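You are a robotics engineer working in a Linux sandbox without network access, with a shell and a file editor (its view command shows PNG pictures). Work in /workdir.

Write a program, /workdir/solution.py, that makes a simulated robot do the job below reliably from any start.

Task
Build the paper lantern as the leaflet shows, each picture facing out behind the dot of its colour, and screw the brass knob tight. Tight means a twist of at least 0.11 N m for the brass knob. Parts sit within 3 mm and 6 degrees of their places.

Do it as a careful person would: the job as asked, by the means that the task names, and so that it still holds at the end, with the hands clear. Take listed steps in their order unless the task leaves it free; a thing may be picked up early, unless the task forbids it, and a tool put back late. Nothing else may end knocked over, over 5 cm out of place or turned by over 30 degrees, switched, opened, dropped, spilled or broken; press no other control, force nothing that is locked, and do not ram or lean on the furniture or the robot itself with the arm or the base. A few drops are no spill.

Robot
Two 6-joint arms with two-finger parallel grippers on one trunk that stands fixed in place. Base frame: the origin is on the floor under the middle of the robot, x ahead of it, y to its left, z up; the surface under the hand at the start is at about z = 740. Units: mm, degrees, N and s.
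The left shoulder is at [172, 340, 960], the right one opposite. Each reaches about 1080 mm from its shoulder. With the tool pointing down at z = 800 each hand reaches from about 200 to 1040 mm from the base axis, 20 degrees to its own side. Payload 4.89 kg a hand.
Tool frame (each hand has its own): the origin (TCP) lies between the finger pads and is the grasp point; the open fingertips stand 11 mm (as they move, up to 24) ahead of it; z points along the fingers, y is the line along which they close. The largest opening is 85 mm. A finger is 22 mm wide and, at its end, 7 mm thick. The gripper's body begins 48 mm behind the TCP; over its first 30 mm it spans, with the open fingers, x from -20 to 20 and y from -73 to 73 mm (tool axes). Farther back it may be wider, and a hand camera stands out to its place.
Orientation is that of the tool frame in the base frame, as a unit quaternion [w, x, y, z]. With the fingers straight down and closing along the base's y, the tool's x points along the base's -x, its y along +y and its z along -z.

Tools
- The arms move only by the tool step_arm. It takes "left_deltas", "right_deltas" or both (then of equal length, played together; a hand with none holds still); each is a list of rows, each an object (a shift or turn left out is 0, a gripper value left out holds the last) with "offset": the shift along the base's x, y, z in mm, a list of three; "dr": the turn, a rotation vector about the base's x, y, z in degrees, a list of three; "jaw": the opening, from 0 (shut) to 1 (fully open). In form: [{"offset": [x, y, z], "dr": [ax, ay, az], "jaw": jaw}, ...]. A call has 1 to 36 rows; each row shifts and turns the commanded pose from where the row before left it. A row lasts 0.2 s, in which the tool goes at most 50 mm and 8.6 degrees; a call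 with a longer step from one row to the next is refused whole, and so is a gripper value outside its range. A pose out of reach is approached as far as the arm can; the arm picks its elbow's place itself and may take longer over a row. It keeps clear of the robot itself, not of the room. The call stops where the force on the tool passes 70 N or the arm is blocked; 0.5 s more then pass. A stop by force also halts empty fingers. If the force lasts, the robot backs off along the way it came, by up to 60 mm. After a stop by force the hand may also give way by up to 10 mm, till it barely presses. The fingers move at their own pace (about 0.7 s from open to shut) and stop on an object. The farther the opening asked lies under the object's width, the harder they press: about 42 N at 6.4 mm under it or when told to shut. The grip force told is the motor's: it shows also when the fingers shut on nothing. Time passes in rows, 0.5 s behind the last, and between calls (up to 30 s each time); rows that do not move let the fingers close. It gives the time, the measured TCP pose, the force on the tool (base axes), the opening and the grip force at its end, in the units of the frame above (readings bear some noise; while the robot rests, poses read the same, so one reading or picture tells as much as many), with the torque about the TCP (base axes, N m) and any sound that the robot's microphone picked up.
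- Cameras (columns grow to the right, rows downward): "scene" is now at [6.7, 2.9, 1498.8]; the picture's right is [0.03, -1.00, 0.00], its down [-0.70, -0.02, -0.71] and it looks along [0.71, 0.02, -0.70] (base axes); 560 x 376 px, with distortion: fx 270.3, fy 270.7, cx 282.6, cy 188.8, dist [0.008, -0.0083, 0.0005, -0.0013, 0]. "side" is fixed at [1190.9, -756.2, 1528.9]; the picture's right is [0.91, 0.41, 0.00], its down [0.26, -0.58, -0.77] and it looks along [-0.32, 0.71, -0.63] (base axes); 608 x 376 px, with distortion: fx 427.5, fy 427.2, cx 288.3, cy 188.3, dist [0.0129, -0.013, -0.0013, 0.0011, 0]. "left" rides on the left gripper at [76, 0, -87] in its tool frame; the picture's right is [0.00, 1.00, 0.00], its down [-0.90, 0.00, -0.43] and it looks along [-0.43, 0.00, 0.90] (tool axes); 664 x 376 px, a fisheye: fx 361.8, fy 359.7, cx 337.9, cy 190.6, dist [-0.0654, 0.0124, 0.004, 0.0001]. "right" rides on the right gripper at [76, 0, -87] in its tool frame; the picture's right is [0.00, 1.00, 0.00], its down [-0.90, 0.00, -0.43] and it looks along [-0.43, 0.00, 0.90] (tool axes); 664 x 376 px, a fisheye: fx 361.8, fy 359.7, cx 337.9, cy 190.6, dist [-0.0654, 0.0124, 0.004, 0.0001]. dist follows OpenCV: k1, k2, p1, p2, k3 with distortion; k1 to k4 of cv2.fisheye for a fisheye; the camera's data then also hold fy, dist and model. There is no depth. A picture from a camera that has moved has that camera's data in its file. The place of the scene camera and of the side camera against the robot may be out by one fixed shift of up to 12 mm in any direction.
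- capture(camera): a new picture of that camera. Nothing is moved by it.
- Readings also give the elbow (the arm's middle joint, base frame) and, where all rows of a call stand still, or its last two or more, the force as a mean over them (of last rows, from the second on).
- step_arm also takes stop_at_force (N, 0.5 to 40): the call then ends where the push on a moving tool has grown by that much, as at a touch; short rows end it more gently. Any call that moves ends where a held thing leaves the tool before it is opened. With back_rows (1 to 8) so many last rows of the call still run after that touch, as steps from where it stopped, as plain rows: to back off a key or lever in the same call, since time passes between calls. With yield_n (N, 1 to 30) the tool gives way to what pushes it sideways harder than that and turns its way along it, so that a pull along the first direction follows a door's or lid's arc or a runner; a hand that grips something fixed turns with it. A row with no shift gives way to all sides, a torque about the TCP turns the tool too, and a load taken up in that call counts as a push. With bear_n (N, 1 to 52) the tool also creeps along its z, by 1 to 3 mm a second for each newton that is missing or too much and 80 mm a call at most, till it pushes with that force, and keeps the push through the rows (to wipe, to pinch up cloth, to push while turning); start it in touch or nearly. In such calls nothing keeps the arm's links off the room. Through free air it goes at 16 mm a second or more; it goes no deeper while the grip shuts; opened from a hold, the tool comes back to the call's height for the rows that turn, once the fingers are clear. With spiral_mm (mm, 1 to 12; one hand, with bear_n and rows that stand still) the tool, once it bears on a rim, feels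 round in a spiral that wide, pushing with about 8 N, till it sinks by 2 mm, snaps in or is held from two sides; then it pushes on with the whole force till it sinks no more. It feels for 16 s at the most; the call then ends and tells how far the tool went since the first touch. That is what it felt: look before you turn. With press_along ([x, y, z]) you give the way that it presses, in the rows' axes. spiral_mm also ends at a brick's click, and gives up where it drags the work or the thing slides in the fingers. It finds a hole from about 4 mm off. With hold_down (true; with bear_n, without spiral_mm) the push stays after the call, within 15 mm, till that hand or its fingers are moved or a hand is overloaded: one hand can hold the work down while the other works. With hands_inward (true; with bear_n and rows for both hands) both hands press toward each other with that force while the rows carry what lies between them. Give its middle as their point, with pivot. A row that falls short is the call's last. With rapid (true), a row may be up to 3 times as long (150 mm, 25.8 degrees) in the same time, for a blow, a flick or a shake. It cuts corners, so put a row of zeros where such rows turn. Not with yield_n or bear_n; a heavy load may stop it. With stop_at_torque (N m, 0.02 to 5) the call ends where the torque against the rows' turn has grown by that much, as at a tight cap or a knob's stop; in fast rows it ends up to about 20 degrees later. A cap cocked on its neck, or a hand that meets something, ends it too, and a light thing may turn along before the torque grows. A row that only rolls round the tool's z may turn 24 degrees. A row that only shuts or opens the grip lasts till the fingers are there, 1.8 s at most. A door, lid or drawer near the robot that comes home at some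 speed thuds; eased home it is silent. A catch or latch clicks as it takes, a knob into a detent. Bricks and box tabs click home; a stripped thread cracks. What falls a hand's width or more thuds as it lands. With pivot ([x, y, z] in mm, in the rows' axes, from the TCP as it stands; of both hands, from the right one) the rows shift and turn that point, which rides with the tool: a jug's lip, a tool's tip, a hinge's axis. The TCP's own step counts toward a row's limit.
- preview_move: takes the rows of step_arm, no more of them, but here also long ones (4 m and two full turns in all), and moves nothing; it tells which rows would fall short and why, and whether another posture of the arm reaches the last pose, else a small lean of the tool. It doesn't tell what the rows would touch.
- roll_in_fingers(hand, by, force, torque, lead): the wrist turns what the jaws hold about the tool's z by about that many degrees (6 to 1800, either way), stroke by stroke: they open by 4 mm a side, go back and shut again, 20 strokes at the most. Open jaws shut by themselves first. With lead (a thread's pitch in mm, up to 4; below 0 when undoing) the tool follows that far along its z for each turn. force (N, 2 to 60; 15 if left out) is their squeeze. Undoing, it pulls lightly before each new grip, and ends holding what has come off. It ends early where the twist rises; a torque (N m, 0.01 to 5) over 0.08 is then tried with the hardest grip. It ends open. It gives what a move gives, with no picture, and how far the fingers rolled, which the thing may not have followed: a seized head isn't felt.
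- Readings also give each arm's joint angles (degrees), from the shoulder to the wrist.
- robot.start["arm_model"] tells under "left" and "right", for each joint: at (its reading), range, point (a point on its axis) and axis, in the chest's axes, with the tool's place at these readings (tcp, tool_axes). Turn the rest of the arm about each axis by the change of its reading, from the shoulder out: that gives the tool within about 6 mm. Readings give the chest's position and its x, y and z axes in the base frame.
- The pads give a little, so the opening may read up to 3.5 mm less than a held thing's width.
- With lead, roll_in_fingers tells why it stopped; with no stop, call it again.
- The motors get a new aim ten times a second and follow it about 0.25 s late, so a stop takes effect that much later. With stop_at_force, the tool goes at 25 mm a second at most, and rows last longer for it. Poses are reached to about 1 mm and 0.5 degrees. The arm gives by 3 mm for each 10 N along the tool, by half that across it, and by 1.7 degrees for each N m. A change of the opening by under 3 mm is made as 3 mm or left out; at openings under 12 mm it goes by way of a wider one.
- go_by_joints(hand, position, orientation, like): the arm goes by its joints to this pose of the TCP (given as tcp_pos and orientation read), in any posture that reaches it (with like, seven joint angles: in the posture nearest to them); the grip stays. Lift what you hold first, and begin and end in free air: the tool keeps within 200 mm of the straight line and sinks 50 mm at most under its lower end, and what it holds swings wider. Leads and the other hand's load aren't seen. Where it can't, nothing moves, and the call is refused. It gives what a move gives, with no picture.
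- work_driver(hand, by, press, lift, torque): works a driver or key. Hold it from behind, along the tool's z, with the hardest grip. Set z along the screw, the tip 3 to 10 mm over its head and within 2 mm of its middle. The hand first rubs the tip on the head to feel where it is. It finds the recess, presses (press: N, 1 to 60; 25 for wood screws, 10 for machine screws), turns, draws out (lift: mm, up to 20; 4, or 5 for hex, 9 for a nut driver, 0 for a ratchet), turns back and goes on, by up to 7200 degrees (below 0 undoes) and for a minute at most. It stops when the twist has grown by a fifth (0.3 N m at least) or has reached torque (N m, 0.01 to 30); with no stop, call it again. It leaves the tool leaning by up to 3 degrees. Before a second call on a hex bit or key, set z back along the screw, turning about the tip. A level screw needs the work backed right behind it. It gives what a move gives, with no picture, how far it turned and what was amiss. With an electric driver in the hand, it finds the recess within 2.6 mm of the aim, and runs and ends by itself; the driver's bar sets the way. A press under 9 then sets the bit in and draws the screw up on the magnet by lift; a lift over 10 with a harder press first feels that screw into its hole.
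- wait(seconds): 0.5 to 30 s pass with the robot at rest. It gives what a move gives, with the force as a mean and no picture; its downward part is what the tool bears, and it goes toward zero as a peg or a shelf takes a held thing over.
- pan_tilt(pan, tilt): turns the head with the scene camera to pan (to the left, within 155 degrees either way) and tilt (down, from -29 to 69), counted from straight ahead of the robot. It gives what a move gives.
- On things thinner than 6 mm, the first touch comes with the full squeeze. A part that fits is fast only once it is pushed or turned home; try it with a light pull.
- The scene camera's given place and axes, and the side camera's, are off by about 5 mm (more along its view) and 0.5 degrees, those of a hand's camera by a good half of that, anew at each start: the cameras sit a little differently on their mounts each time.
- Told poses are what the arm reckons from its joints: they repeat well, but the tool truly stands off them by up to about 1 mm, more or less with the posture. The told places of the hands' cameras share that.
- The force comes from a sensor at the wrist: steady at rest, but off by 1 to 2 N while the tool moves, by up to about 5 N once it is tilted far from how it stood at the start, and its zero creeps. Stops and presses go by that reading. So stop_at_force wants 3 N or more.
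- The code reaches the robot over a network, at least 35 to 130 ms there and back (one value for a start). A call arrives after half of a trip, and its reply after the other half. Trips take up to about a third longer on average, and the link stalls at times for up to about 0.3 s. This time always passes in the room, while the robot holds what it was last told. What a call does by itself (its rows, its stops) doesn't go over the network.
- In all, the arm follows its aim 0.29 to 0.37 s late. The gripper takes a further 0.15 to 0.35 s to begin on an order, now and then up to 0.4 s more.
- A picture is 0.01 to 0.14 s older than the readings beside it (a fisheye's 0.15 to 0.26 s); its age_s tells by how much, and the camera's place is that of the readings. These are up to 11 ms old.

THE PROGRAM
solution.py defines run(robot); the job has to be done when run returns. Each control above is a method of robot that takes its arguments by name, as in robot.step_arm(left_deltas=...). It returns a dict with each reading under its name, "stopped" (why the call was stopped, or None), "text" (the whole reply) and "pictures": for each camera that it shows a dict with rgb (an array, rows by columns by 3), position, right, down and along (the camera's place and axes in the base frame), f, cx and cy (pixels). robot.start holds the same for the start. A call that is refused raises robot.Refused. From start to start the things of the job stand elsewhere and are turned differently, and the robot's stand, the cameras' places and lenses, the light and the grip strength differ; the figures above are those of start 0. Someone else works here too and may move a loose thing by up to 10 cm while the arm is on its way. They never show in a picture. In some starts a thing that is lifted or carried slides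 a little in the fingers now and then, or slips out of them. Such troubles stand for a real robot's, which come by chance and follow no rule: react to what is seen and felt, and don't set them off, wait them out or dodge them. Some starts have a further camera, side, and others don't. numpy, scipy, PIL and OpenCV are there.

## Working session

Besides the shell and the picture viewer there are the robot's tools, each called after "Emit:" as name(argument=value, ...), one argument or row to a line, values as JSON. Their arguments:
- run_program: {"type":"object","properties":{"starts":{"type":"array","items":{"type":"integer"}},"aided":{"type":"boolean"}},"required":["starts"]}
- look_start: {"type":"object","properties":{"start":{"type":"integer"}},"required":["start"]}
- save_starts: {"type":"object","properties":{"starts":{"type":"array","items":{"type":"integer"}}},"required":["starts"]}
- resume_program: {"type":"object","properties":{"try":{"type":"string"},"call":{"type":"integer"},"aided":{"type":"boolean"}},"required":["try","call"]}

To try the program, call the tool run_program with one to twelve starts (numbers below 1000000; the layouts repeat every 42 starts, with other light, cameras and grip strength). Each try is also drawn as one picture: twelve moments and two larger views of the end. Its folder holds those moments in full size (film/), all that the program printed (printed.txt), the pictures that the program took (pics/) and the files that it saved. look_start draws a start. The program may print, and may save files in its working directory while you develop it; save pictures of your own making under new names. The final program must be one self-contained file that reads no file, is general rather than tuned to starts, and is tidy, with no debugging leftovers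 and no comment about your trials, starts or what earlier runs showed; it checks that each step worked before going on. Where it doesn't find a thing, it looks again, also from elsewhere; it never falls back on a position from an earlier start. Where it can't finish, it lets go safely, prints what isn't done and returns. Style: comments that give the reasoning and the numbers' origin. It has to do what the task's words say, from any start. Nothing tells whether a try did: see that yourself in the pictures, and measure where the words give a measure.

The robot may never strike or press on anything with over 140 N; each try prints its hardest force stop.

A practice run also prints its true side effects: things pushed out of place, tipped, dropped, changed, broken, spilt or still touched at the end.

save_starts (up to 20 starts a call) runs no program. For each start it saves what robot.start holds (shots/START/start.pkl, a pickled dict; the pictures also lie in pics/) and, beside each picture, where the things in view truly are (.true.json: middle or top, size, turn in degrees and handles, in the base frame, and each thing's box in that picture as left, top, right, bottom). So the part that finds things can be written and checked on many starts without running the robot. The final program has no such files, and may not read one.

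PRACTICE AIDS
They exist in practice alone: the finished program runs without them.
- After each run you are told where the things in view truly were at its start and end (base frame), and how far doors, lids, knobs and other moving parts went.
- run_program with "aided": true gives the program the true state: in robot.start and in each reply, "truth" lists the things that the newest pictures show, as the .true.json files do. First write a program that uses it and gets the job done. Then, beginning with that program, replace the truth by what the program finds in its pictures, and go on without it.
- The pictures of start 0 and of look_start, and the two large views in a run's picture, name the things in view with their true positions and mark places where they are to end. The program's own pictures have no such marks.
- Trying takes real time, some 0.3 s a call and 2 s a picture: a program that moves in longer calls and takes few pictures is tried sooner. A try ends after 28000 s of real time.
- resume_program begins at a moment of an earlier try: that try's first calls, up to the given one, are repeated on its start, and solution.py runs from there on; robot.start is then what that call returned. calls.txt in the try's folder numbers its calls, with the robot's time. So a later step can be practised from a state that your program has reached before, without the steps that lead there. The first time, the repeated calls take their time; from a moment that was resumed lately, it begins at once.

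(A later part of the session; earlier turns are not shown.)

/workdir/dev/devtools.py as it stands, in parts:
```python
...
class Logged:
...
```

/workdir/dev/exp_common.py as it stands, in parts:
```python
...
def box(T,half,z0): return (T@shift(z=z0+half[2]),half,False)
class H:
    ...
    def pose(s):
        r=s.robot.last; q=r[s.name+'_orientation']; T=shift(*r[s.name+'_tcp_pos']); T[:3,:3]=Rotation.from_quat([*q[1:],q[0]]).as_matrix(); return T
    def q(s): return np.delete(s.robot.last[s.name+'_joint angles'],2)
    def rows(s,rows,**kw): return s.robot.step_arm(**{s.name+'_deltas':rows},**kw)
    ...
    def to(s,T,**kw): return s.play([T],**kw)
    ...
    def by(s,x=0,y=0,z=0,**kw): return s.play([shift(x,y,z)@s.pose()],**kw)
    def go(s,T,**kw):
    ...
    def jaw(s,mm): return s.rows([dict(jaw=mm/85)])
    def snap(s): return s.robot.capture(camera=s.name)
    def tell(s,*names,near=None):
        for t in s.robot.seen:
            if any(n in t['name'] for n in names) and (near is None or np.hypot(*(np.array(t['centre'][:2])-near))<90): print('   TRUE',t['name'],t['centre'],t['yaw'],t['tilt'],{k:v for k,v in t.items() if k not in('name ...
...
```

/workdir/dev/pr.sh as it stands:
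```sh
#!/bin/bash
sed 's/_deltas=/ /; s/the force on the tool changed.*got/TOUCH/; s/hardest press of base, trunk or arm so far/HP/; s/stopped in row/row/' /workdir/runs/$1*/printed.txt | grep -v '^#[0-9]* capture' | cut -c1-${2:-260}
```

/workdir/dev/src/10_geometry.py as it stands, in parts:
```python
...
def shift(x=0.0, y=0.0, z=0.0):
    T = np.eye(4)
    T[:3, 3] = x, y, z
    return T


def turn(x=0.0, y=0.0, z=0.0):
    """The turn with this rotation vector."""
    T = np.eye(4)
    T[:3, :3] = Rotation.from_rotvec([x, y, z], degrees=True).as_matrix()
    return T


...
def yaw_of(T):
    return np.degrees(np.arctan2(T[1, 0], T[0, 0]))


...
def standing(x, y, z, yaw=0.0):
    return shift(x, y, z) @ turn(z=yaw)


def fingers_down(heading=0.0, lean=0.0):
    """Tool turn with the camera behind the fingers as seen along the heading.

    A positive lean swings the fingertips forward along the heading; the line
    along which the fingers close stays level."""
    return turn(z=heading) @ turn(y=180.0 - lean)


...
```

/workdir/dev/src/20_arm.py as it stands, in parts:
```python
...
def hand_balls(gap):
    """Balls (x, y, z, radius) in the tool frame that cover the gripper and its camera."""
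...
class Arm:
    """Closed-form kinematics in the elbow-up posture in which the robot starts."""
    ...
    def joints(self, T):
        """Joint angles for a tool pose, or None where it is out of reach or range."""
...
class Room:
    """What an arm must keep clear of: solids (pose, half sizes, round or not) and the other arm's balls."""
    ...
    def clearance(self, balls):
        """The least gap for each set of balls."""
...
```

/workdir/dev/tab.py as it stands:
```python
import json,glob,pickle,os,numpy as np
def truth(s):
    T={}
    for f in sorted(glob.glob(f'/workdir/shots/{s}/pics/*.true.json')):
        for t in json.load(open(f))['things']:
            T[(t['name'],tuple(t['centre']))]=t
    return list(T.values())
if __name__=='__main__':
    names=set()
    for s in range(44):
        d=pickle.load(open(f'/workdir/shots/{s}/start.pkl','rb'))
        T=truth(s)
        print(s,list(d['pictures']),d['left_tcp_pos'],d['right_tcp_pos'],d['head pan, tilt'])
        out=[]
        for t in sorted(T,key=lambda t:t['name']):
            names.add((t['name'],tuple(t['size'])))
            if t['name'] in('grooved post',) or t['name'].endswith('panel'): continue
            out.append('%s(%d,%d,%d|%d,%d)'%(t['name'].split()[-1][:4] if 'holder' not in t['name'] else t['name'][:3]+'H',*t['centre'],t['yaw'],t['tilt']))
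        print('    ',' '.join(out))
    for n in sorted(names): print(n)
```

View /tmp/m.png

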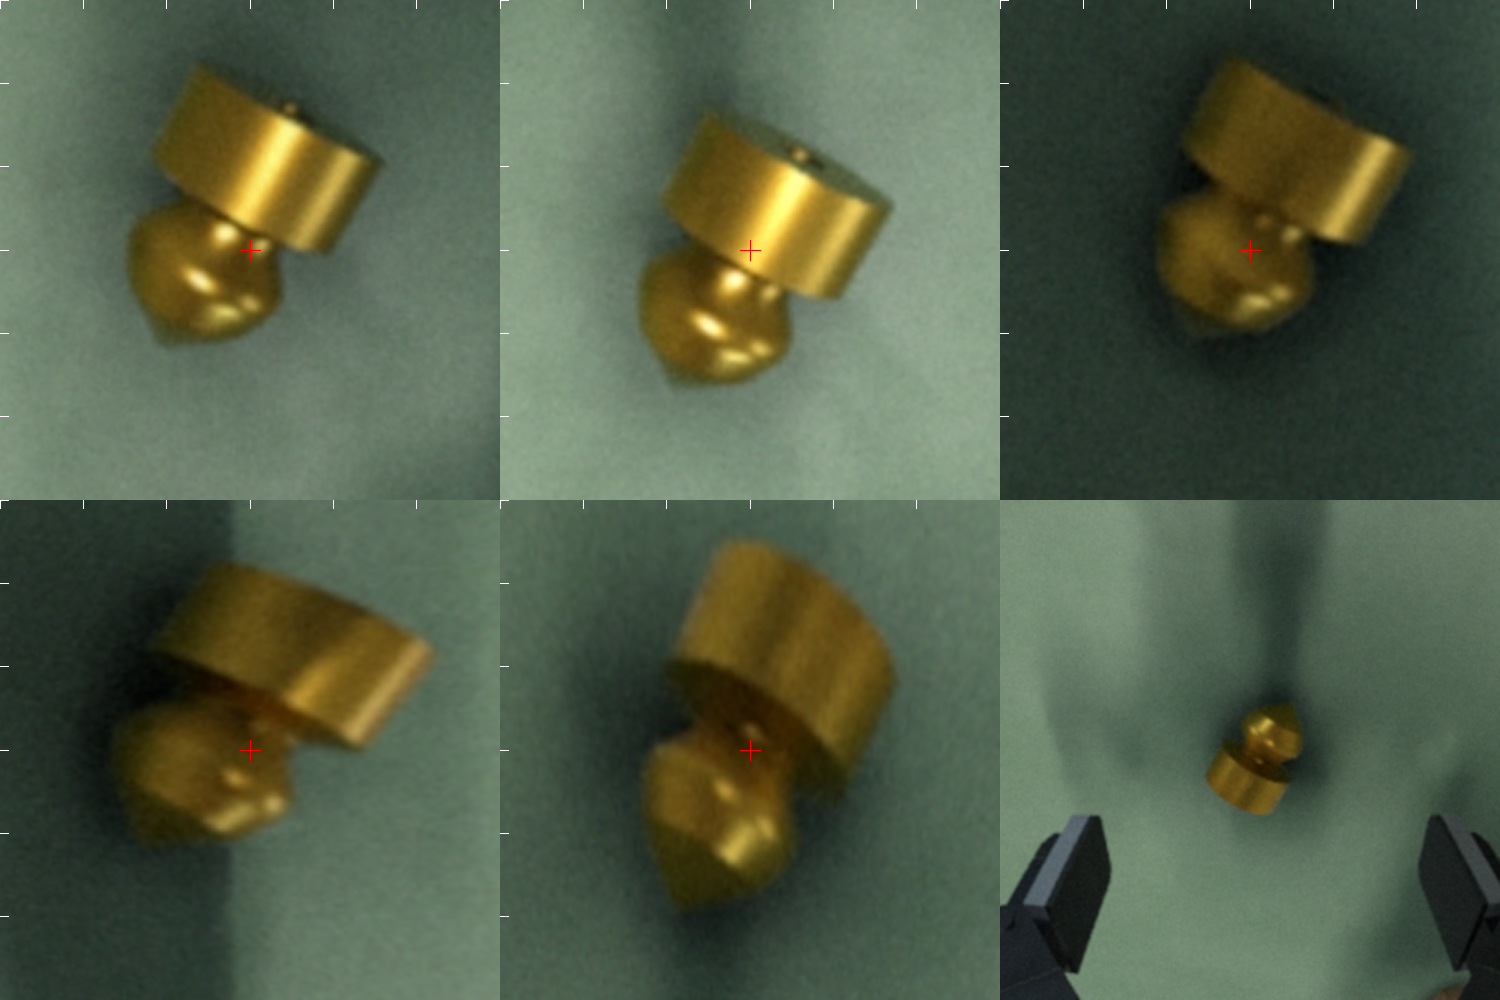

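```bash
cd /workdir; cat > solution.py <<'EOF'
exec(open('/workdir/dev/exp_common.py').read())
def run(robot):
    robot=Logged(robot,True); L,R=H(robot,'left'),H(robot,'right')
    B=standing(750,-50,0,90)
    H.solids=[box(standing(401,-86,0,90),(210,96,133),740),box(B,(62,62,85),740),box(standing(555,382,0,79),(22,100,9),740)]
    L.by(z=40)
    other=Arm('right').balls(R.q(),hand_balls(85))[0]
    room=Room(H.solids+[(shift(700,0,640),(900,900,100),False)],other)
    def grip(phi): return shift(-6,0,7)@turn(y=phi)@turn(x=180)@turn(z=180)@shift(z=-23.6)
    K=standing(773,138,751.2,-119)@turn(y=103)@turn(z=180)@shift(z=-16.5)
    print(K)
    G=grip(68); T=K@G; print(T, L.arm.joints(T))
    b=hand_balls(45)
    print(np.round(L.arm.balls([L.arm.joints(T)],b)[0][:,2]-L.arm.balls([L.arm.joints(T)],b)[0][:,3]-740))
    print('clear',Room(H.solids,other).clearance(L.arm.balls([L.arm.joints(T)],b)))
    # relocate first: vertical pick, to a free spot
    G0=shift(-7,0,8)@turn(y=103)@turn(x=180)@turn(z=180)@shift(z=-23.6)
    G0=min((G0,G0@turn(z=180)),key=lambda g: abs(L.arm.joints(K@g)[5]) if L.arm.joints(K@g) is not None else 999)
    L.go(shift(z=50)@K@G0,jaw=45); L.to(K@G0,step=10); L.snap(); L.jaw(15); L.snap(); L.by(z=30); L.snap(); L.tell('knob')
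    best=[]
    for hd in range(0,360,15):
        K2=standing(760,250,751.2,hd)@turn(y=103)@turn(z=180)@shift(z=-16.5)
        S=standing(760,250,740,hd)@turn(y=16)@turn(z=180)@shift(12.5,0,0)
        qs=[L.arm.joints(t) for t in (K2@G0,K2@G,S@G)]
        if any(q is None for q in qs): print(hd,[q is None for q in qs]); continue
        balls=L.arm.balls(qs,b)
        c=room.clearance(balls[:,:27+7]); print(hd,c,qs[1],qs[2]); best.append((c.min(),hd,K2,S))
    c,hd,K2,S=max(best,key=lambda t:t[:2]); print('use',hd)
    L.go(shift(z=30)@K2@G0); L.to(shift(z=-3)@K2@G0,step=5,stop_at_force=4); L.jaw(45); L.snap(); L.tell('knob'); L.rows([dict(offset=[0,0,40]),{},{}]); L.snap(); L.tell('knob')
    L.go(shift(z=40)@K2@G); L.snap(); L.to(K2@G,step=5,stop_at_force=6); L.snap(); L.jaw(15); L.snap(); L.tell('knob'); L.by(z=30); L.snap(); L.tell('knob')
    L.to(shift(z=30)@S@G); L.snap(); L.tell('knob'); L.to(shift(z=-5)@S@G,step=3,stop_at_force=4); L.snap(); L.tell('knob'); L.jaw(45); L.snap(); L.tell('knob')
    L.rows([dict(offset=[0,0,30])]*2+[{},{}]); L.snap(); L.tell('knob')
EOF
```

```text
(no output)
```

Emit:
resume_program(
  try="011_start1",
  call=214,
  aided=true,
)

```text
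start 1: the program ran to its end; ended at 463 s after 30 calls; force stops 0; side effects: none; picture: runs/013_start1/film.png
truly, at the start (base frame, mm): battery candle middle [641.0, -157.0, 765.0], turned 63.0 degrees; frosted glass chimney middle [563.0, 135.0, 773.0], turned -43.0 degrees; grooved post middle [629.0, 368.0, 812.0], turned 79.0 degrees; grooved post middle [579.0, 377.0, 812.0], turned -11.0 degrees; grooved post middle [530.0, 387.0, 812.0], turned -101.0 degrees; grooved post middle [481.0, 396.0, 812.0], turned -11.0 degrees; yellow ginkgo panel middle [720.0, -416.0, 800.0], turned 87.0 degrees; red maple panel middle [622.0, -387.0, 800.0], turned 88.0 degrees; green bamboo panel middle [714.0, -524.0, 800.0], turned 87.0 degrees; purple violet panel middle [626.0, -279.0, 800.0], turned 88.0 degrees; top frame middle [784.0, -239.0, 745.0], turned -8.0 degrees; lantern lid middle [877.0, 287.0, 757.0], turned 98.0 degrees; brass knob middle [773.0, 138.0, 751.0], turned -155.0 degrees; panel holder middle [624.0, -333.0, 754.0], turned 88.0 degrees; leaflet middle [401.0, -86.0, 873.0], turned 90.0 degrees; post holder middle [555.0, 382.0, 749.0], turned 79.0 degrees
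truly, at the end (base frame, mm): grooved post middle [798.0, -98.0, 812.0], turned 90.0 degrees; grooved post middle [798.0, -2.0, 812.0], turned 180.0 degrees; grooved post middle [702.0, -2.0, 812.0], turned -90.0 degrees; grooved post middle [702.0, -98.0, 812.0], turned 1.0 degrees; yellow ginkgo panel middle [798.0, -51.0, 812.0], turned 90.0 degrees; red maple panel middle [750.0, -2.0, 812.0], turned 180.0 degrees; green bamboo panel middle [702.0, -50.0, 812.0], turned -90.0 degrees; purple violet panel middle [750.0, -98.0, 812.0], turned -1.0 degrees; top frame middle [750.0, -50.0, 873.0], turned 0.0 degrees; lantern lid middle [750.0, -51.0, 889.0], turned 90.0 degrees; brass knob middle [775.0, 256.0, 756.0], turned 37.0 degrees; post holder middle [555.0, 382.0, 749.0], turned 79.0 degrees; iron lantern base middle [750.0, -50.0, 753.0], turned 90.0 degrees; leaflet middle [401.0, -86.0, 873.0], turned 90.0 degrees; panel holder middle [624.0, -333.0, 754.0], turned 88.0 degrees
4.3]
315 [92.9 33.7 38.3] [  9.5  63.3  47.1  80.7 109.4 149.7] [-12.1  50.9 111.2 196.8  48.6 136.4]
330 [92.9 33.7 29.7] [  7.3  65.9  41.1  74.1 102.8 161.1] [ -8.   52.1 113.8 211.1  61.  154.3]
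345 [False, True, False]
use 210
#9 t=439  left_deltas=8 rows -> [768.9, 255.5, 800.0] F[-0.4, -0.4, -1.4] T[0.07, -0.06, 0.01] gap 24.3/38.3  
#10 t=441  left_deltas=9 rows stop_at_force=4 -> [768.6, 254.4, 770.1] F[-0.3, -0.3, 0.7] T[0.06, -0.05, 0.02] gap 24.3/38.1 stopped in row 9 (left hand): the force on the tool changed by as much as was asked; the commanded pose now lies on the row's line, as far along as the tool got 
#11 t=443  left_deltas=1 rows -> [768.6, 254.4, 770.1] F[-0.3, -0.3, 0.2] T[0.04, -0.03, 0.01] gap 44.7/0.0  
#12 capture left
   TRUE brass knob [760.0, 249.0, 751.0] 175.0 103 
#13 t=444  left_deltas=3 rows -> [768.3, 254.5, 810.1] F[-0.2, -0.1, -0.9] T[0.01, -0.02, 0.0] gap 44.7/0.1  
#14 capture left
   TRUE brass knob [760.0, 249.0, 751.0] 175.0 103 
#15 t=447  left_deltas=9 rows -> [757.2, 248.3, 807.1] F[0.5, -0.6, -0.2] T[0.06, 0.04, 0.05] gap 44.7/0.0  
#16 capture left
#17 t=450  left_deltas=11 rows stop_at_force=6 -> [758.0, 248.5, 766.9] F[-0.4, -0.9, 0.1] T[0.07, -0.04, 0.05] gap 44.7/0.0  
#18 capture left
#19 t=451  left_deltas=1 rows -> [758.0, 248.5, 766.9] F[-0.3, -0.6, 0.5] T[0.03, 0.0, 0.04] gap 24.9/39.1  
#20 capture left
   TRUE brass knob [760.0, 249.0, 751.0] 175.0 103 
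#21 t=453  left_deltas=3 rows -> [757.8, 248.5, 796.7] F[0.0, -0.5, -1.1] T[0.04, -0.04, 0.01] gap 24.9/39.4  
#22 capture left
   TRUE brass knob [760.0, 249.0, 781.0] 175.0 103 
#23 t=456  left_deltas=13 rows -> [780.2, 262.0, 793.1] F[-0.2, 0.1, -0.1] T[0.03, -0.1, 0.1] gap 24.9/38.9  
#24 capture left
   TRUE brass knob [768.0, 254.0, 790.0] 40.0 15 
#25 t=460  left_deltas=14 rows stop_at_force=4 -> [779.7, 261.6, 763.3] F[-0.1, 0.1, 2.1] T[0.06, -0.18, 0.14] gap 24.3/39.3 stopped in row 13 (left hand): the force on the tool changed by as much as was asked; the commanded pose now lies on the row's line, as far along as the tool got 
#26 capture left
   TRUE brass knob [768.0, 254.0, 760.0] 40.0 15 
#27 t=461  left_deltas=1 rows -> [779.7, 261.6, 763.3] F[-0.2, -0.1, 1.2] T[0.07, -0.14, 0.08] gap 44.7/0.0  
#28 capture left
   TRUE brass knob [775.0, 256.0, 756.0] 37.0 0 
#29 t=463  left_deltas=4 rows -> [779.5, 261.5, 823.3] F[-0.4, -0.4, 0.1] T[0.03, -0.04, 0.05] gap 44.7/0.1  
#30 capture left
   TRUE brass knob [775.0, 256.0, 756.0] 37.0 0
```

```bash
cd /workdir; bash dev/pr.sh 013
```

```text
#1 t=428  left 3 rows -> [750.3, -50.6, 1004.0] F[0.0, -0.2, -0.3] T[0.03, 0.0, -0.01] gap 44.7/0.0  
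[[ -0.1  -0.9  -0.5 780.8]
 [ -0.2   0.5  -0.9 152.1]
 [  1.    0.   -0.2 754.9]
 [  0.    0.    0.    1. ]]
[[ -0.4  -0.9   0.3 771.6]
 [ -0.7   0.5   0.5 135.4]
 [ -0.6  -0.   -0.8 766.8]
 [  0.    0.    0.    1. ]] [ 22.1  54.7  74.6 134.2 124.7  81.6]
[164. 213. 262. 311. 360. 409. 405. 405. 405. 421. 394. 366. 338. 311. 283. 256. 228. 200. 173. 173. 173. 173. 173. 171. 174. 178. 181.  71. 104.
 136. 169. 202.  34.  68.  13.  20.  27.   9.  15.  23.   4.  11.  18.  25.  36.  59.  61.  13.  20.  27.   9.  15.  23.   4.  11.  18.  25.  36.
  59.  61.]
clear [-13.5]
#2 t=432  left 12 rows -> [777.6, 146.7, 819.6] F[-0.5, -0.3, 0.0] T[0.04, -0.06, 0.02] gap 44.7/0.1  
#3 t=434  left 7 rows -> [777.5, 146.5, 770.3] F[-0.3, 0.1, 0.1] T[-0.02, -0.05, 0.01] gap 44.7/0.1  
#5 t=435  left 1 rows -> [777.5, 146.5, 770.4] F[-0.4, -0.2, 0.5] T[0.02, -0.06, 0.01] gap 24.3/38.1  
#7 t=436  left 3 rows -> [777.4, 146.5, 799.8] F[-0.1, 0.0, -1.2] T[-0.01, -0.01, -0.01] gap 24.3/38.3  
   TRUE brass knob [773.0, 138.0, 781.0] -155.0 103 
0 [True, True, True]
15 [92.9 33.7 34.8] [  -0.    64.1   44.4   74.5   81.5 -167.7] [  10.2   53.9  108.7  211.8  109.6 -163.8]
30 [92.9 33.7 -5.1] [  -2.4   60.7   51.8   80.7   74.6 -156.8] [  15.    54.4  103.2  199.7  123.9 -148.4]
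45 [ 92.9  33.7 -28.9] [  -4.6   56.8   60.6   89.3   68.2 -145.1] [  18.2   54.7   96.6  181.3  134.7 -129.4]
60 [92.9 33.7  2.1] [  -6.5   52.9   70.   100.3   62.5 -132.1] [  19.7   54.8   88.6  156.3  140.8 -106.4]
75 [ 92.9  33.7 -20.5] [  -7.9   49.4   79.3  113.5   58.1 -117.3] [ 19.9  56.3  77.8 127.8 141.7 -82. ]
90 [ 92.9  33.7 -24.6] [  -8.7   46.7   87.9  128.6   55.5 -100.6] [ 19.1  60.4  63.6 101.3 138.1 -60.7]
105 [ 92.9  33.7 -19.1] [ -8.8  45.1  95.3 144.8  55.2 -82.4] [ 17.3  67.1  46.5  79.2 131.7 -44.2]
120 [92.9 33.2 16.9] [ -8.   44.5 101.  160.3  57.9 -63.7] [ 15.   76.5  25.2  59.6 123.9 -31.6]
135 [False, False, True]
150 [False, False, True]
165 [False, False, True]
180 [False, False, True]
195 [False, False, True]
210 [92.9 33.7 45.7] [ 10.3  47.2 100.2 175.6 111.8  34.8] [-4.6 82.  12.5 45.4 70.2 16.3]
225 [92.9 29.  45.7] [ 12.5  48.1  95.2 163.9 118.9  52.1] [-7.8 69.7 38.7 62.9 61.5 25.1]
240 [92.9 33.7 45.7] [ 13.8  49.1  89.1 149.2 123.4  70.5] [-10.6  61.6  56.7  78.5  53.3  35.7]
255 [92.9 33.7 45.7] [ 14.3  50.8  81.7 133.  125.   89.1] [-13.   55.1  72.7  96.8  45.9  49.2]
270 [92.9 33.7 45.7] [ 13.9  53.2  73.2 116.9 123.8 106.9] [-14.6  50.4  86.9 119.5  40.3  67.1]
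285 [92.9 33.7 45.7] [ 13.   56.4  64.1 102.3 120.4 122.9] [-15.2  48.5  98.5 146.8  38.   89.7]
300 [92.9 33.7 45.7] [ 11.4  59.9  55.1  90.2 115.5 137.1] [-14.5  49.3 106.4 174.6  40.6 114.3]
315 [92.9 33.7 38.3] [  9.5  63.3  47.1  80.7 109.4 149.7] [-12.1  50.9 111.2 196.8  48.6 136.4]
330 [92.9 33.7 29.7] [  7.3  65.9  41.1  74.1 102.8 161.1] [ -8.   52.1 113.8 211.1  61.  154.3]
345 [False, True, False]
use 210
#9 t=439  left 8 rows -> [768.9, 255.5, 800.0] F[-0.4, -0.4, -1.4] T[0.07, -0.06, 0.01] gap 24.3/38.3  
#10 t=441  left 9 rows stop_at_force=4 -> [768.6, 254.4, 770.1] F[-0.3, -0.3, 0.7] T[0.06, -0.05, 0.02] gap 24.3/38.1 row 9 (left hand): TOUCH 
#11 t=443  left 1 rows -> [768.6, 254.4, 770.1] F[-0.3, -0.3, 0.2] T[0.04, -0.03, 0.01] gap 44.7/0.0  
   TRUE brass knob [760.0, 249.0, 751.0] 175.0 103 
#13 t=444  left 3 rows -> [768.3, 254.5, 810.1] F[-0.2, -0.1, -0.9] T[0.01, -0.02, 0.0] gap 44.7/0.1  
   TRUE brass knob [760.0, 249.0, 751.0] 175.0 103 
#15 t=447  left 9 rows -> [757.2, 248.3, 807.1] F[0.5, -0.6, -0.2] T[0.06, 0.04, 0.05] gap 44.7/0.0  
#17 t=450  left 11 rows stop_at_force=6 -> [758.0, 248.5, 766.9] F[-0.4, -0.9, 0.1] T[0.07, -0.04, 0.05] gap 44.7/0.0  
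#19 t=451  left 1 rows -> [758.0, 248.5, 766.9] F[-0.3, -0.6, 0.5] T[0.03, 0.0, 0.04] gap 24.9/39.1  
   TRUE brass knob [760.0, 249.0, 751.0] 175.0 103 
#21 t=453  left 3 rows -> [757.8, 248.5, 796.7] F[0.0, -0.5, -1.1] T[0.04, -0.04, 0.01] gap 24.9/39.4  
   TRUE brass knob [760.0, 249.0, 781.0] 175.0 103 
#23 t=456  left 13 rows -> [780.2, 262.0, 793.1] F[-0.2, 0.1, -0.1] T[0.03, -0.1, 0.1] gap 24.9/38.9  
   TRUE brass knob [768.0, 254.0, 790.0] 40.0 15 
#25 t=460  left 14 rows stop_at_force=4 -> [779.7, 261.6, 763.3] F[-0.1, 0.1, 2.1] T[0.06, -0.18, 0.14] gap 24.3/39.3 row 13 (left hand): TOUCH 
   TRUE brass knob [768.0, 254.0, 760.0] 40.0 15 
#27 t=461  left 1 rows -> [779.7, 261.6, 763.3] F[-0.2, -0.1, 1.2] T[0.07, -0.14, 0.08] gap 44.7/0.0  
   TRUE brass knob [775.0, 256.0, 756.0] 37.0 0 
#29 t=463  left 4 rows -> [779.5, 261.5, 823.3] F[-0.4, -0.4, 0.1] T[0.03, -0.04, 0.05] gap 44.7/0.1  
   TRUE brass knob [775.0, 256.0, 756.0] 37.0 0 
```

```bash
cd /workdir; tail -1 runs/013_start1/calls.txt; cat > solution.py <<'EOF'
exec(open('/workdir/dev/exp_common.py').read())
def run(robot):
    robot=Logged(robot,True); L,R=H(robot,'left'),H(robot,'right')
    B=standing(750,-50,0,90)
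    H.solids=[box(standing(401,-86,0,90),(210,96,133),740),box(B,(62,62,85),740),box(standing(555,382,0,79),(22,100,9),740)]
    G=shift(z=766)@fingers_down(0); S=standing(775,256,0); D=standing(750,-50.6,0)
    L.go(shift(z=50)@S@G,jaw=45); L.snap(); L.to(S@G,step=10); L.snap(); L.jaw(15); L.snap(); L.by(z=40); L.snap(); L.tell('knob')
    L.go(shift(z=200)@D@G); L.to(shift(z=175)@D@G); L.snap(); L.tell('knob','lid')
    L.by(z=-20,step=1,stop_at_force=4); L.snap(); L.tell('knob','lid')
    r=L.rows([{}]*5,bear_n=4); L.snap(); L.tell('knob','lid')
    for k in range(4):
        r=robot.roll_in_fingers(hand='left',by=180,force=15,torque=0.15,lead=1.0); print(r['text'][:600]); L.snap(); L.tell('knob','lid')
EOF
```

```text
244 462.8 s capture
```

Emit:
resume_program(
  try="013_start1",
  call=244,
  aided=true,
)

```text
start 1: the program ran to its end; ended at 547 s after 23 calls; force stops 0; side effects: none; picture: runs/014_start1/film.png
truly, at the start (base frame, mm): battery candle middle [641.0, -157.0, 765.0], turned 63.0 degrees; frosted glass chimney middle [563.0, 135.0, 773.0], turned -43.0 degrees; grooved post middle [629.0, 368.0, 812.0], turned 79.0 degrees; grooved post middle [579.0, 377.0, 812.0], turned -11.0 degrees; grooved post middle [530.0, 387.0, 812.0], turned -101.0 degrees; grooved post middle [481.0, 396.0, 812.0], turned -11.0 degrees; yellow ginkgo panel middle [720.0, -416.0, 800.0], turned 87.0 degrees; red maple panel middle [622.0, -387.0, 800.0], turned 88.0 degrees; green bamboo panel middle [714.0, -524.0, 800.0], turned 87.0 degrees; purple violet panel middle [626.0, -279.0, 800.0], turned 88.0 degrees; top frame middle [784.0, -239.0, 745.0], turned -8.0 degrees; lantern lid middle [877.0, 287.0, 757.0], turned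 98.0 degrees; brass knob middle [773.0, 138.0, 751.0], turned -155.0 degrees; panel holder middle [624.0, -333.0, 754.0], turned 88.0 degrees; leaflet middle [401.0, -86.0, 873.0], turned 90.0 degrees; post holder middle [555.0, 382.0, 749.0], turned 79.0 degrees
truly, at the end (base frame, mm): grooved post middle [798.0, -98.0, 812.0], turned 89.0 degrees; grooved post middle [798.0, -2.0, 812.0], turned 179.0 degrees; grooved post middle [702.0, -2.0, 812.0], turned -90.0 degrees; grooved post middle [702.0, -98.0, 812.0], turned -1.0 degrees; yellow ginkgo panel middle [798.0, -50.0, 812.0], turned 90.0 degrees; green bamboo panel middle [702.0, -49.0, 812.0], turned -90.0 degrees; purple violet panel middle [750.0, -98.0, 812.0], turned -1.0 degrees; top frame middle [750.0, -50.0, 874.0], turned -1.0 degrees; lantern lid middle [750.0, -49.0, 890.0], turned 89.0 degrees; brass knob middle [750.0, -49.0, 918.0], turned 40.0 degrees; iron lantern base middle [750.0, -50.0, 753.0], turned 90.0 degrees; panel holder middle [624.0, -333.0, 754.0], turned 88.0 degrees; leaflet middle [401.0, -86.0, 873.0], turned 90.0 degrees
p_pos: [749.9, -48.7, 926.4]
left_orientation: [-0.002, 1.0, -0.002, -0.002]
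left_ft_force: [-0.1, -0.1, 0.2]
left_mean force: [0.01, -0.06, 0.4]
left_wrist_torque: [0.01, -0.02, 0.01]
left_finger_gap: 38.1
left_grip_force: 0.1
left_joint angles: [25.0, 52.2, 0.0, 45.3, 97.2, 90.1, -155.2]
left_elbow: [362.0, 271.9, 1219.9]
right_tcp_pos: [400.4, -300.2, 1119.6]
right_orientation: [-0.001, 0.002, 1.0, 0.001]
right_ft_force: [-0.8, -0.4, 0.3]
right_mean force: [-0.85, -0.51, 0.29]
right_wrist_torque: [0.06, -0.1, 0.02]
right_finger_gap: 44.7
right_grip_force: 0.0
right_joint
#19 capture left
   TRUE lantern lid [750.0, -50.0, 890.0] 89.0 0 
   TRUE brass knob [750.0, -50.0, 919.0] 38.0 0 
#20 t=529 roll_in_fingers hand=left by=180 force=15 torque=0.15 lead=1.0 -> [750.1, -48.9, 926.1] F[-0.8, -0.5, -0.3] T[0.07, -0.12, 0.01] gap 38.1/0.0  fingers rolled:180.0 strokes:2
clock: 528.6
left_tcp_pos: [750.1, -48.9, 926.1]
left_orientation: [-0.004, 1.0, 0.0, -0.002]
left_ft_force: [-0.8, -0.5, -0.3]
left_mean force: [-0.69, -0.42, -0.39]
left_wrist_torque: [0.07, -0.12, 0.01]
left_finger_gap: 38.1
left_grip_force: 0.0
left_joint angles: [25.0, 52.3, 0.0, 45.2, 97.2, 90.3, -155.0]
left_elbow: [362.0, 270.9, 1220.0]
right_tcp_pos: [400.4, -300.2, 1119.6]
right_orientation: [-0.001, 0.002, 1.0, 0.001]
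right_ft_force: [-1.1, -0.4, 0.6]
right_mean force: [-0.86, -0.46, 0.29]
right_wrist_torque: [0.06, -0.14, 0.01]
right_finger_gap: 44.7
right_grip_force: 0.1
right_joi
#21 capture left
   TRUE lantern lid [750.0, -50.0, 890.0] 89.0 0 
   TRUE brass knob [750.0, -50.0, 918.0] -141.0 0 
#22 t=547 roll_in_fingers hand=left by=180 force=15 torque=0.15 lead=1.0 -> [750.2, -49.1, 926.1] F[-0.6, -0.1, -0.1] T[0.01, -0.08, 0.0] gap 37.5/0.1  fingers rolled:180.0 strokes:2
clock: 546.8
left_tcp_pos: [750.2, -49.1, 926.1]
left_orientation: [-0.005, 1.0, 0.003, -0.004]
left_ft_force: [-0.6, -0.1, -0.1]
left_mean force: [-0.65, -0.11, -0.18]
left_wrist_torque: [0.01, -0.08, 0.0]
left_finger_gap: 37.5
left_grip_force: 0.1
left_joint angles: [25.1, 52.5, 0.0, 44.7, 96.7, 90.4, -154.7]
left_elbow: [362.9, 271.0, 1218.1]
right_tcp_pos: [400.4, -300.2, 1119.6]
right_orientation: [-0.001, 0.002, 1.0, 0.001]
right_ft_force: [-0.7, -0.6, 0.4]
right_mean force: [-0.82, -0.47, 0.31]
right_wrist_torque: [0.08, -0.09, 0.01]
right_finger_gap: 44.7
right_grip_force: 0.0
right_jo
#23 capture left
   TRUE lantern lid [750.0, -49.0, 890.0] 89.0 0 
   TRUE brass knob [750.0, -49.0, 918.0] 40.0 0
```

```bash
cd /workdir; bash dev/pr.sh 014 400
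```

```text
#1 t=467  left 15 rows -> [775.3, 256.0, 816.4] F[-0.6, -0.2, -0.4] T[0.03, -0.09, 0.01] gap 44.7/0.0  
#3 t=469  left 8 rows -> [775.4, 255.7, 765.5] F[-0.3, -0.4, 0.3] T[0.05, -0.05, 0.02] gap 44.7/0.1  
#5 t=471  left 1 rows -> [775.4, 255.7, 765.6] F[-0.2, -0.3, 0.5] T[0.03, -0.05, 0.02] gap 24.9/39.2  
#7 t=472  left 3 rows -> [775.2, 255.7, 806.1] F[-0.5, -0.2, -1.4] T[0.02, -0.07, 0.0] gap 24.9/39.2  
   TRUE brass knob [775.0, 255.0, 797.0] 37.0 0 
#9 t=476  left 14 rows -> [749.6, -51.0, 965.8] F[-0.7, 0.5, -0.5] T[-0.07, -0.1, 0.02] gap 24.9/38.7  
#10 t=477  left 3 rows -> [750.7, -50.1, 941.3] F[0.1, -0.1, -0.6] T[0.01, 0.02, 0.02] gap 24.9/39.3  
   TRUE lantern lid [750.0, -51.0, 889.0] 90.0 0 
   TRUE brass knob [751.0, -50.0, 932.0] 37.0 0 
#12 t=481  left 23 rows stop_at_force=4 -> [750.7, -50.0, 928.9] F[-0.4, 0.4, 0.5] T[-0.06, -0.06, 0.02] gap 24.9/39.4 row 16 (left hand): TOUCH 
   TRUE lantern lid [751.0, -50.0, 889.0] 90.0 0 
   TRUE brass knob [751.0, -50.0, 920.0] 37.0 0 
#14 t=483  left 5 rows bear_n=4 -> [750.7, -50.0, 928.9] F[-0.4, 0.3, 2.8] T[-0.02, -0.04, 0.02] gap 24.9/38.8  
   TRUE lantern lid [751.0, -51.0, 889.0] 90.0 0 
   TRUE brass knob [751.0, -51.0, 920.0] 37.0 0 
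#16 t=492 roll_in_fingers hand=left by=180 force=15 torque=0.15 lead=1.0 -> [750.3, -49.6, 927.2] F[-0.1, 0.1, 0.2] T[0.0, -0.03, 0.0] gap 38.1/0.1  fingers rolled:180.0 strokes:2
clock: 491.9
left_tcp_pos: [750.3, -49.6, 927.2]
left_orientation: [-0.002, 1.0, -0.002, -0.001]
left_ft_force: [-0.1, 0.1, 0.2]
left_mean force: [-0.26, -0.24, 0.91]
left_wrist_torque: [0.0, -0.03, 0.0]
left_finger_gap: 38.1
left_grip_force: 0.1
left_joint angles: [25.0, 52.3, 0.0, 45.1, 97.2, 90.2, -155.2]
left_elbow: [362.2, 270.9, 1219.9]
right_tcp_pos: [400.4, -300.2, 1119.6]
right_orientation: [-0.001, 0.002, 1.0, 0.001]
right_ft_force: [-1.0, -0.4, 0.3]
right_mean force: [-0.8, -0.42, 0.34]
right_wrist_torque: [0.06, -0.13, -0.01]
right_finger_gap: 44.7
right_grip_force: 0.0
right_joint
   TRUE lantern lid [750.0, -50.0, 890.0] 90.0 0 
   TRUE brass knob [750.0, -50.0, 919.0] -142.0 0 
#18 t=510 roll_in_fingers hand=left by=180 force=15 torque=0.15 lead=1.0 -> [749.9, -48.7, 926.4] F[-0.1, -0.1, 0.2] T[0.01, -0.02, 0.01] gap 38.1/0.1  fingers rolled:180.0 strokes:2
clock: 510.2
left_tcp_pos: [749.9, -48.7, 926.4]
left_orientation: [-0.002, 1.0, -0.002, -0.002]
left_ft_force: [-0.1, -0.1, 0.2]
left_mean force: [0.01, -0.06, 0.4]
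left_wrist_torque: [0.01, -0.02, 0.01]
left_finger_gap: 38.1
left_grip_force: 0.1
left_joint angles: [25.0, 52.2, 0.0, 45.3, 97.2, 90.1, -155.2]
left_elbow: [362.0, 271.9, 1219.9]
right_tcp_pos: [400.4, -300.2, 1119.6]
right_orientation: [-0.001, 0.002, 1.0, 0.001]
right_ft_force: [-0.8, -0.4, 0.3]
right_mean force: [-0.85, -0.51, 0.29]
right_wrist_torque: [0.06, -0.1, 0.02]
right_finger_gap: 44.7
right_grip_force: 0.0
right_joint
   TRUE lantern lid [750.0, -50.0, 890.0] 89.0 0 
   TRUE brass knob [750.0, -50.0, 919.0] 38.0 0 
#20 t=529 roll_in_fingers hand=left by=180 force=15 torque=0.15 lead=1.0 -> [750.1, -48.9, 926.1] F[-0.8, -0.5, -0.3] T[0.07, -0.12, 0.01] gap 38.1/0.0  fingers rolled:180.0 strokes:2
clock: 528.6
left_tcp_pos: [750.1, -48.9, 926.1]
left_orientation: [-0.004, 1.0, 0.0, -0.002]
left_ft_force: [-0.8, -0.5, -0.3]
left_mean force: [-0.69, -0.42, -0.39]
left_wrist_torque: [0.07, -0.12, 0.01]
left_finger_gap: 38.1
left_grip_force: 0.0
left_joint angles: [25.0, 52.3, 0.0, 45.2, 97.2, 90.3, -155.0]
left_elbow: [362.0, 270.9, 1220.0]
right_tcp_pos: [400.4, -300.2, 1119.6]
right_orientation: [-0.001, 0.002, 1.0, 0.001]
right_ft_force: [-1.1, -0.4, 0.6]
right_mean force: [-0.86, -0.46, 0.29]
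right_wrist_torque: [0.06, -0.14, 0.01]
right_finger_gap: 44.7
right_grip_force: 0.1
right_joi
   TRUE lantern lid [750.0, -50.0, 890.0] 89.0 0 
   TRUE brass knob [750.0, -50.0, 918.0] -141.0 0 
#22 t=547 roll_in_fingers hand=left by=180 force=15 torque=0.15 lead=1.0 -> [750.2, -49.1, 926.1] F[-0.6, -0.1, -0.1] T[0.01, -0.08, 0.0] gap 37.5/0.1  fingers rolled:180.0 strokes:2
clock: 546.8
left_tcp_pos: [750.2, -49.1, 926.1]
left_orientation: [-0.005, 1.0, 0.003, -0.004]
left_ft_force: [-0.6, -0.1, -0.1]
left_mean force: [-0.65, -0.11, -0.18]
left_wrist_torque: [0.01, -0.08, 0.0]
left_finger_gap: 37.5
left_grip_force: 0.1
left_joint angles: [25.1, 52.5, 0.0, 44.7, 96.7, 90.4, -154.7]
left_elbow: [362.9, 271.0, 1218.1]
right_tcp_pos: [400.4, -300.2, 1119.6]
right_orientation: [-0.001, 0.002, 1.0, 0.001]
right_ft_force: [-0.7, -0.6, 0.4]
right_mean force: [-0.82, -0.47, 0.31]
right_wrist_torque: [0.08, -0.09, 0.01]
right_finger_gap: 44.7
right_grip_force: 0.0
right_jo
   TRUE lantern lid [750.0, -49.0, 890.0] 89.0 0 
   TRUE brass knob [750.0, -49.0, 918.0] 40.0 0 
```

```bash
cd /workdir; tail -1 runs/014_start1/calls.txt; cat > solution.py <<'EOF'
exec(open('/workdir/dev/exp_common.py').read())
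def run(robot):
    robot=Logged(robot,True); L,R=H(robot,'left'),H(robot,'right')
    for k in range(8):
        r=robot.roll_in_fingers(hand='left',by=360,force=15,torque=0.15,lead=1.0); L.snap(); L.tell('knob','lid','frame')
        if r['stopped'] or abs(r['fingers rolled'])<350: print(r['text']); break
    print({k:v for k,v in r.items() if not k.startswith(('left','right','text','truth'))})
EOF
```

```text
267 546.9 s capture
```

Emit:
resume_program(
  try="014_start1",
  call=267,
  aided=true,
)

```text
start 1: the program ran to its end; ended at 687 s after 10 calls; force stops 0; side effects: none; picture: runs/015_start1/film.png
truly, at the start (base frame, mm): battery candle middle [641.0, -157.0, 765.0], turned 63.0 degrees; frosted glass chimney middle [563.0, 135.0, 773.0], turned -43.0 degrees; grooved post middle [629.0, 368.0, 812.0], turned 79.0 degrees; grooved post middle [579.0, 377.0, 812.0], turned -11.0 degrees; grooved post middle [530.0, 387.0, 812.0], turned -101.0 degrees; grooved post middle [481.0, 396.0, 812.0], turned -11.0 degrees; yellow ginkgo panel middle [720.0, -416.0, 800.0], turned 87.0 degrees; red maple panel middle [622.0, -387.0, 800.0], turned 88.0 degrees; green bamboo panel middle [714.0, -524.0, 800.0], turned 87.0 degrees; purple violet panel middle [626.0, -279.0, 800.0], turned 88.0 degrees; top frame middle [784.0, -239.0, 745.0], turned -8.0 degrees; lantern lid middle [877.0, 287.0, 757.0], turned 98.0 degrees; brass knob middle [773.0, 138.0, 751.0], turned -155.0 degrees; panel holder middle [624.0, -333.0, 754.0], turned 88.0 degrees; leaflet middle [401.0, -86.0, 873.0], turned 90.0 degrees; post holder middle [555.0, 382.0, 749.0], turned 79.0 degrees
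truly, at the end (base frame, mm): grooved post middle [798.0, -98.0, 812.0], turned 90.0 degrees; grooved post middle [798.0, -2.0, 812.0], turned 180.0 degrees; grooved post middle [702.0, -2.0, 812.0], turned -90.0 degrees; grooved post middle [702.0, -98.0, 812.0], turned -1.0 degrees; yellow ginkgo panel middle [798.0, -50.0, 812.0], turned 89.0 degrees; green bamboo panel middle [702.0, -49.0, 812.0], turned -91.0 degrees; purple violet panel middle [749.0, -98.0, 812.0], turned -1.0 degrees; top frame middle [750.0, -50.0, 873.0], turned -1.0 degrees; lantern lid middle [750.0, -50.0, 889.0], turned 90.0 degrees; brass knob middle [750.0, -50.0, 914.0], turned 37.0 degrees; iron lantern base middle [750.0, -50.0, 753.0], turned 90.0 degrees; panel holder middle [624.0, -333.0, 754.0], turned 88.0 degrees; leaflet middle [401.0, -86.0, 873.0], turned 90.0 degrees
, -0.3] T[0.06, -0.02, 0.01] gap 37.5/0.1  fingers rolled:360.0 strokes:3
#4 capture left
   TRUE top frame [750.0, -50.0, 874.0] 0.0 0 
   TRUE lantern lid [750.0, -50.0, 889.0] 89.0 0 
   TRUE brass knob [750.0, -50.0, 916.0] 44.0 0 
#5 t=636 roll_in_fingers hand=left by=360 force=15 torque=0.15 lead=1.0 -> [749.7, -49.0, 926.3] F[0.1, 0.3, -0.7] T[-0.03, 0.02, 0.0] gap 37.5/0.1  fingers rolled:360.0 strokes:3
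#6 capture left
   TRUE top frame [750.0, -50.0, 874.0] 0.0 0 
   TRUE lantern lid [750.0, -50.0, 889.0] 89.0 0 
   TRUE brass knob [750.0, -50.0, 915.0] 45.0 0 
#7 t=665 roll_in_fingers hand=left by=360 force=15 torque=0.15 lead=1.0 -> [750.5, -49.5, 926.0] F[-0.1, -0.1, -0.3] T[0.03, -0.01, -0.01] gap 37.5/0.0  fingers rolled:360.0 strokes:3
#8 capture left
   TRUE top frame [750.0, -50.0, 873.0] -1.0 0 
   TRUE lantern lid [750.0, -50.0, 889.0] 88.0 0 
   TRUE brass knob [750.0, -50.0, 914.0] 48.0 0 
#9 t=687 roll_in_fingers hand=left by=360 force=15 torque=0.15 lead=1.0 -> [750.6, -49.6, 926.4] F[-0.3, 0.4, -0.4] T[-0.05, -0.03, 0.0] gap 37.5/0.1 the twist at the wrist rose to the torque asked for fingers rolled:1.0 strokes:2
#10 capture left
   TRUE top frame [750.0, -50.0, 873.0] -1.0 0 
   TRUE lantern lid [750.0, -50.0, 889.0] 90.0 0 
   TRUE brass knob [750.0, -50.0, 914.0] 37.0 0 
clock: 687.3
left_tcp_pos: [750.6, -49.6, 926.4]
left_orientation: [0.003, 0.083, 0.997, 0.0]
left_ft_force: [-0.3, 0.4, -0.4]
left_mean force: [-0.08, 0.38, -0.31]
left_wrist_torque: [-0.05, -0.03, 0.0]
left_finger_gap: 37.5
left_grip_force: 0.1
left_joint angles: [25.0, 52.0, 0.0, 45.9, 98.2, 90.2, 15.6]
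left_elbow: [360.1, 272.0, 1222.0]
right_tcp_pos: [400.4, -300.2, 1119.6]
right_orientation: [-0.001, 0.002, 1.0, 0.001]
right_ft_force: [-0.8, -0.5, 0.3]
right_mean force: [-0.67, -0.41, 0.45]
right_wrist_torque: [0.07, -0.11, 0.0]
right_finger_gap: 44.7
right_grip_force: 0.0
right_joint angles: [-2.5, -21.7, 0.0, 110.7, 88.9, 89.9, -2.3]
right_elbow: [-96.1, -405.9, 1355.1]
chest position: [-0.1, 0.1, 960.0]
chest axes: [[1.0, 0.0, 0.0], [0.0, 1.0, 0.0], [0.0, 0.0, 1.0]]
head pan, tilt: [-3.9, 49.7]
fingers rolled: 1.0
strokes: 2
stopped: the twist at the wrist rose to the torque asked for
{'stopped': 'the twist at the wrist rose to the torque asked for', 'clock': 687.3, 'chest position': [-0.1, 0.1, 960.0], 'chest axes': [[1.0, 0.0, 0.0], [0.0, 1.0, 0.0], [0.0, 0.0, 1.0]], 'head pan, tilt': [-3.9, 49.7], 'fingers rolled': 1.0, 'strokes': 2, 'pictures': {}}
```

```bash
cd /workdir; bash dev/pr.sh 015 500
```

```text
#1 t=576 roll_in_fingers hand=left by=360 force=15 torque=0.15 lead=1.0 -> [750.1, -48.5, 925.4] F[-0.3, -0.5, -0.6] T[0.08, -0.02, 0.0] gap 37.5/0.1  fingers rolled:360.0 strokes:3
   TRUE top frame [750.0, -50.0, 874.0] 0.0 0 
   TRUE lantern lid [750.0, -50.0, 890.0] 89.0 0 
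   TRUE brass knob [750.0, -50.0, 917.0] 42.0 0 
#3 t=606 roll_in_fingers hand=left by=360 force=15 torque=0.15 lead=1.0 -> [749.9, -48.9, 926.0] F[-0.2, -0.4, -0.3] T[0.06, -0.02, 0.01] gap 37.5/0.1  fingers rolled:360.0 strokes:3
   TRUE top frame [750.0, -50.0, 874.0] 0.0 0 
   TRUE lantern lid [750.0, -50.0, 889.0] 89.0 0 
   TRUE brass knob [750.0, -50.0, 916.0] 44.0 0 
#5 t=636 roll_in_fingers hand=left by=360 force=15 torque=0.15 lead=1.0 -> [749.7, -49.0, 926.3] F[0.1, 0.3, -0.7] T[-0.03, 0.02, 0.0] gap 37.5/0.1  fingers rolled:360.0 strokes:3
   TRUE top frame [750.0, -50.0, 874.0] 0.0 0 
   TRUE lantern lid [750.0, -50.0, 889.0] 89.0 0 
   TRUE brass knob [750.0, -50.0, 915.0] 45.0 0 
#7 t=665 roll_in_fingers hand=left by=360 force=15 torque=0.15 lead=1.0 -> [750.5, -49.5, 926.0] F[-0.1, -0.1, -0.3] T[0.03, -0.01, -0.01] gap 37.5/0.0  fingers rolled:360.0 strokes:3
   TRUE top frame [750.0, -50.0, 873.0] -1.0 0 
   TRUE lantern lid [750.0, -50.0, 889.0] 88.0 0 
   TRUE brass knob [750.0, -50.0, 914.0] 48.0 0 
#9 t=687 roll_in_fingers hand=left by=360 force=15 torque=0.15 lead=1.0 -> [750.6, -49.6, 926.4] F[-0.3, 0.4, -0.4] T[-0.05, -0.03, 0.0] gap 37.5/0.1 the twist at the wrist rose to the torque asked for fingers rolled:1.0 strokes:2
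   TRUE top frame [750.0, -50.0, 873.0] -1.0 0 
   TRUE lantern lid [750.0, -50.0, 889.0] 90.0 0 
   TRUE brass knob [750.0, -50.0, 914.0] 37.0 0 
clock: 687.3
left_tcp_pos: [750.6, -49.6, 926.4]
left_orientation: [0.003, 0.083, 0.997, 0.0]
left_ft_force: [-0.3, 0.4, -0.4]
left_mean force: [-0.08, 0.38, -0.31]
left_wrist_torque: [-0.05, -0.03, 0.0]
left_finger_gap: 37.5
left_grip_force: 0.1
left_joint angles: [25.0, 52.0, 0.0, 45.9, 98.2, 90.2, 15.6]
left_elbow: [360.1, 272.0, 1222.0]
right_tcp_pos: [400.4, -300.2, 1119.6]
right_orientation: [-0.001, 0.002, 1.0, 0.001]
right_ft_force: [-0.8, -0.5, 0.3]
right_mean force: [-0.67, -0.41, 0.45]
right_wrist_torque: [0.07, -0.11, 0.0]
right_finger_gap: 44.7
right_grip_force: 0.0
right_joint angles: [-2.5, -21.7, 0.0, 110.7, 88.9, 89.9, -2.3]
right_elbow: [-96.1, -405.9, 1355.1]
chest position: [-0.1, 0.1, 960.0]
chest axes: [[1.0, 0.0, 0.0], [0.0, 1.0, 0.0], [0.0, 0.0, 1.0]]
head pan, tilt: [-3.9, 49.7]
fingers rolled: 1.0
strokes: 2
stopped: the twist at the wrist rose to the torque asked for
{'stopped': 'the twist at the wrist rose to the torque asked for', 'clock': 687.3, 'chest position': [-0.1, 0.1, 960.0], 'chest axes': [[1.0, 0.0, 0.0], [0.0, 1.0, 0.0], [0.0, 0.0, 1.0]], 'head pan, tilt': [-3.9, 49.7], 'fingers rolled': 1.0, 'strokes': 2, 'pictures': {}}
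```

```bash
cd /workdir; tail -3 runs/015_start1/calls.txt; cat > solution.py <<'EOF'
exec(open('/workdir/dev/exp_common.py').read())
def run(robot):
    robot=Logged(robot,True); L,R=H(robot,'left'),H(robot,'right')
    T=shift(750.2,-49.6,923)@fingers_down(60)
    L.to(shift(z=10)@T,jaw=38); L.to(T); L.jaw(15); L.snap(); L.tell('knob','lid')
    for k in range(3):
        r=L.rows([dict(dr=[0,0,-4])]*10,stop_at_torque=0.08); L.snap(); L.tell('knob','lid'); print(yaw_of(L.pose()))
        if r['stopped']: break
    for k in range(8):
        r=L.rows([dict(dr=[0,0,-2]),{},{},{}]); print(yaw_of(L.pose())); L.snap(); L.tell('knob','lid')
        if abs(r['left_wrist_torque'][2])>0.45: break
    L.jaw(38); L.snap(); L.tell('knob','lid','frame')
EOF
```

```text
275 665.2 s capture
276 687.3 s roll_in_fingers
277 687.4 s capture
```

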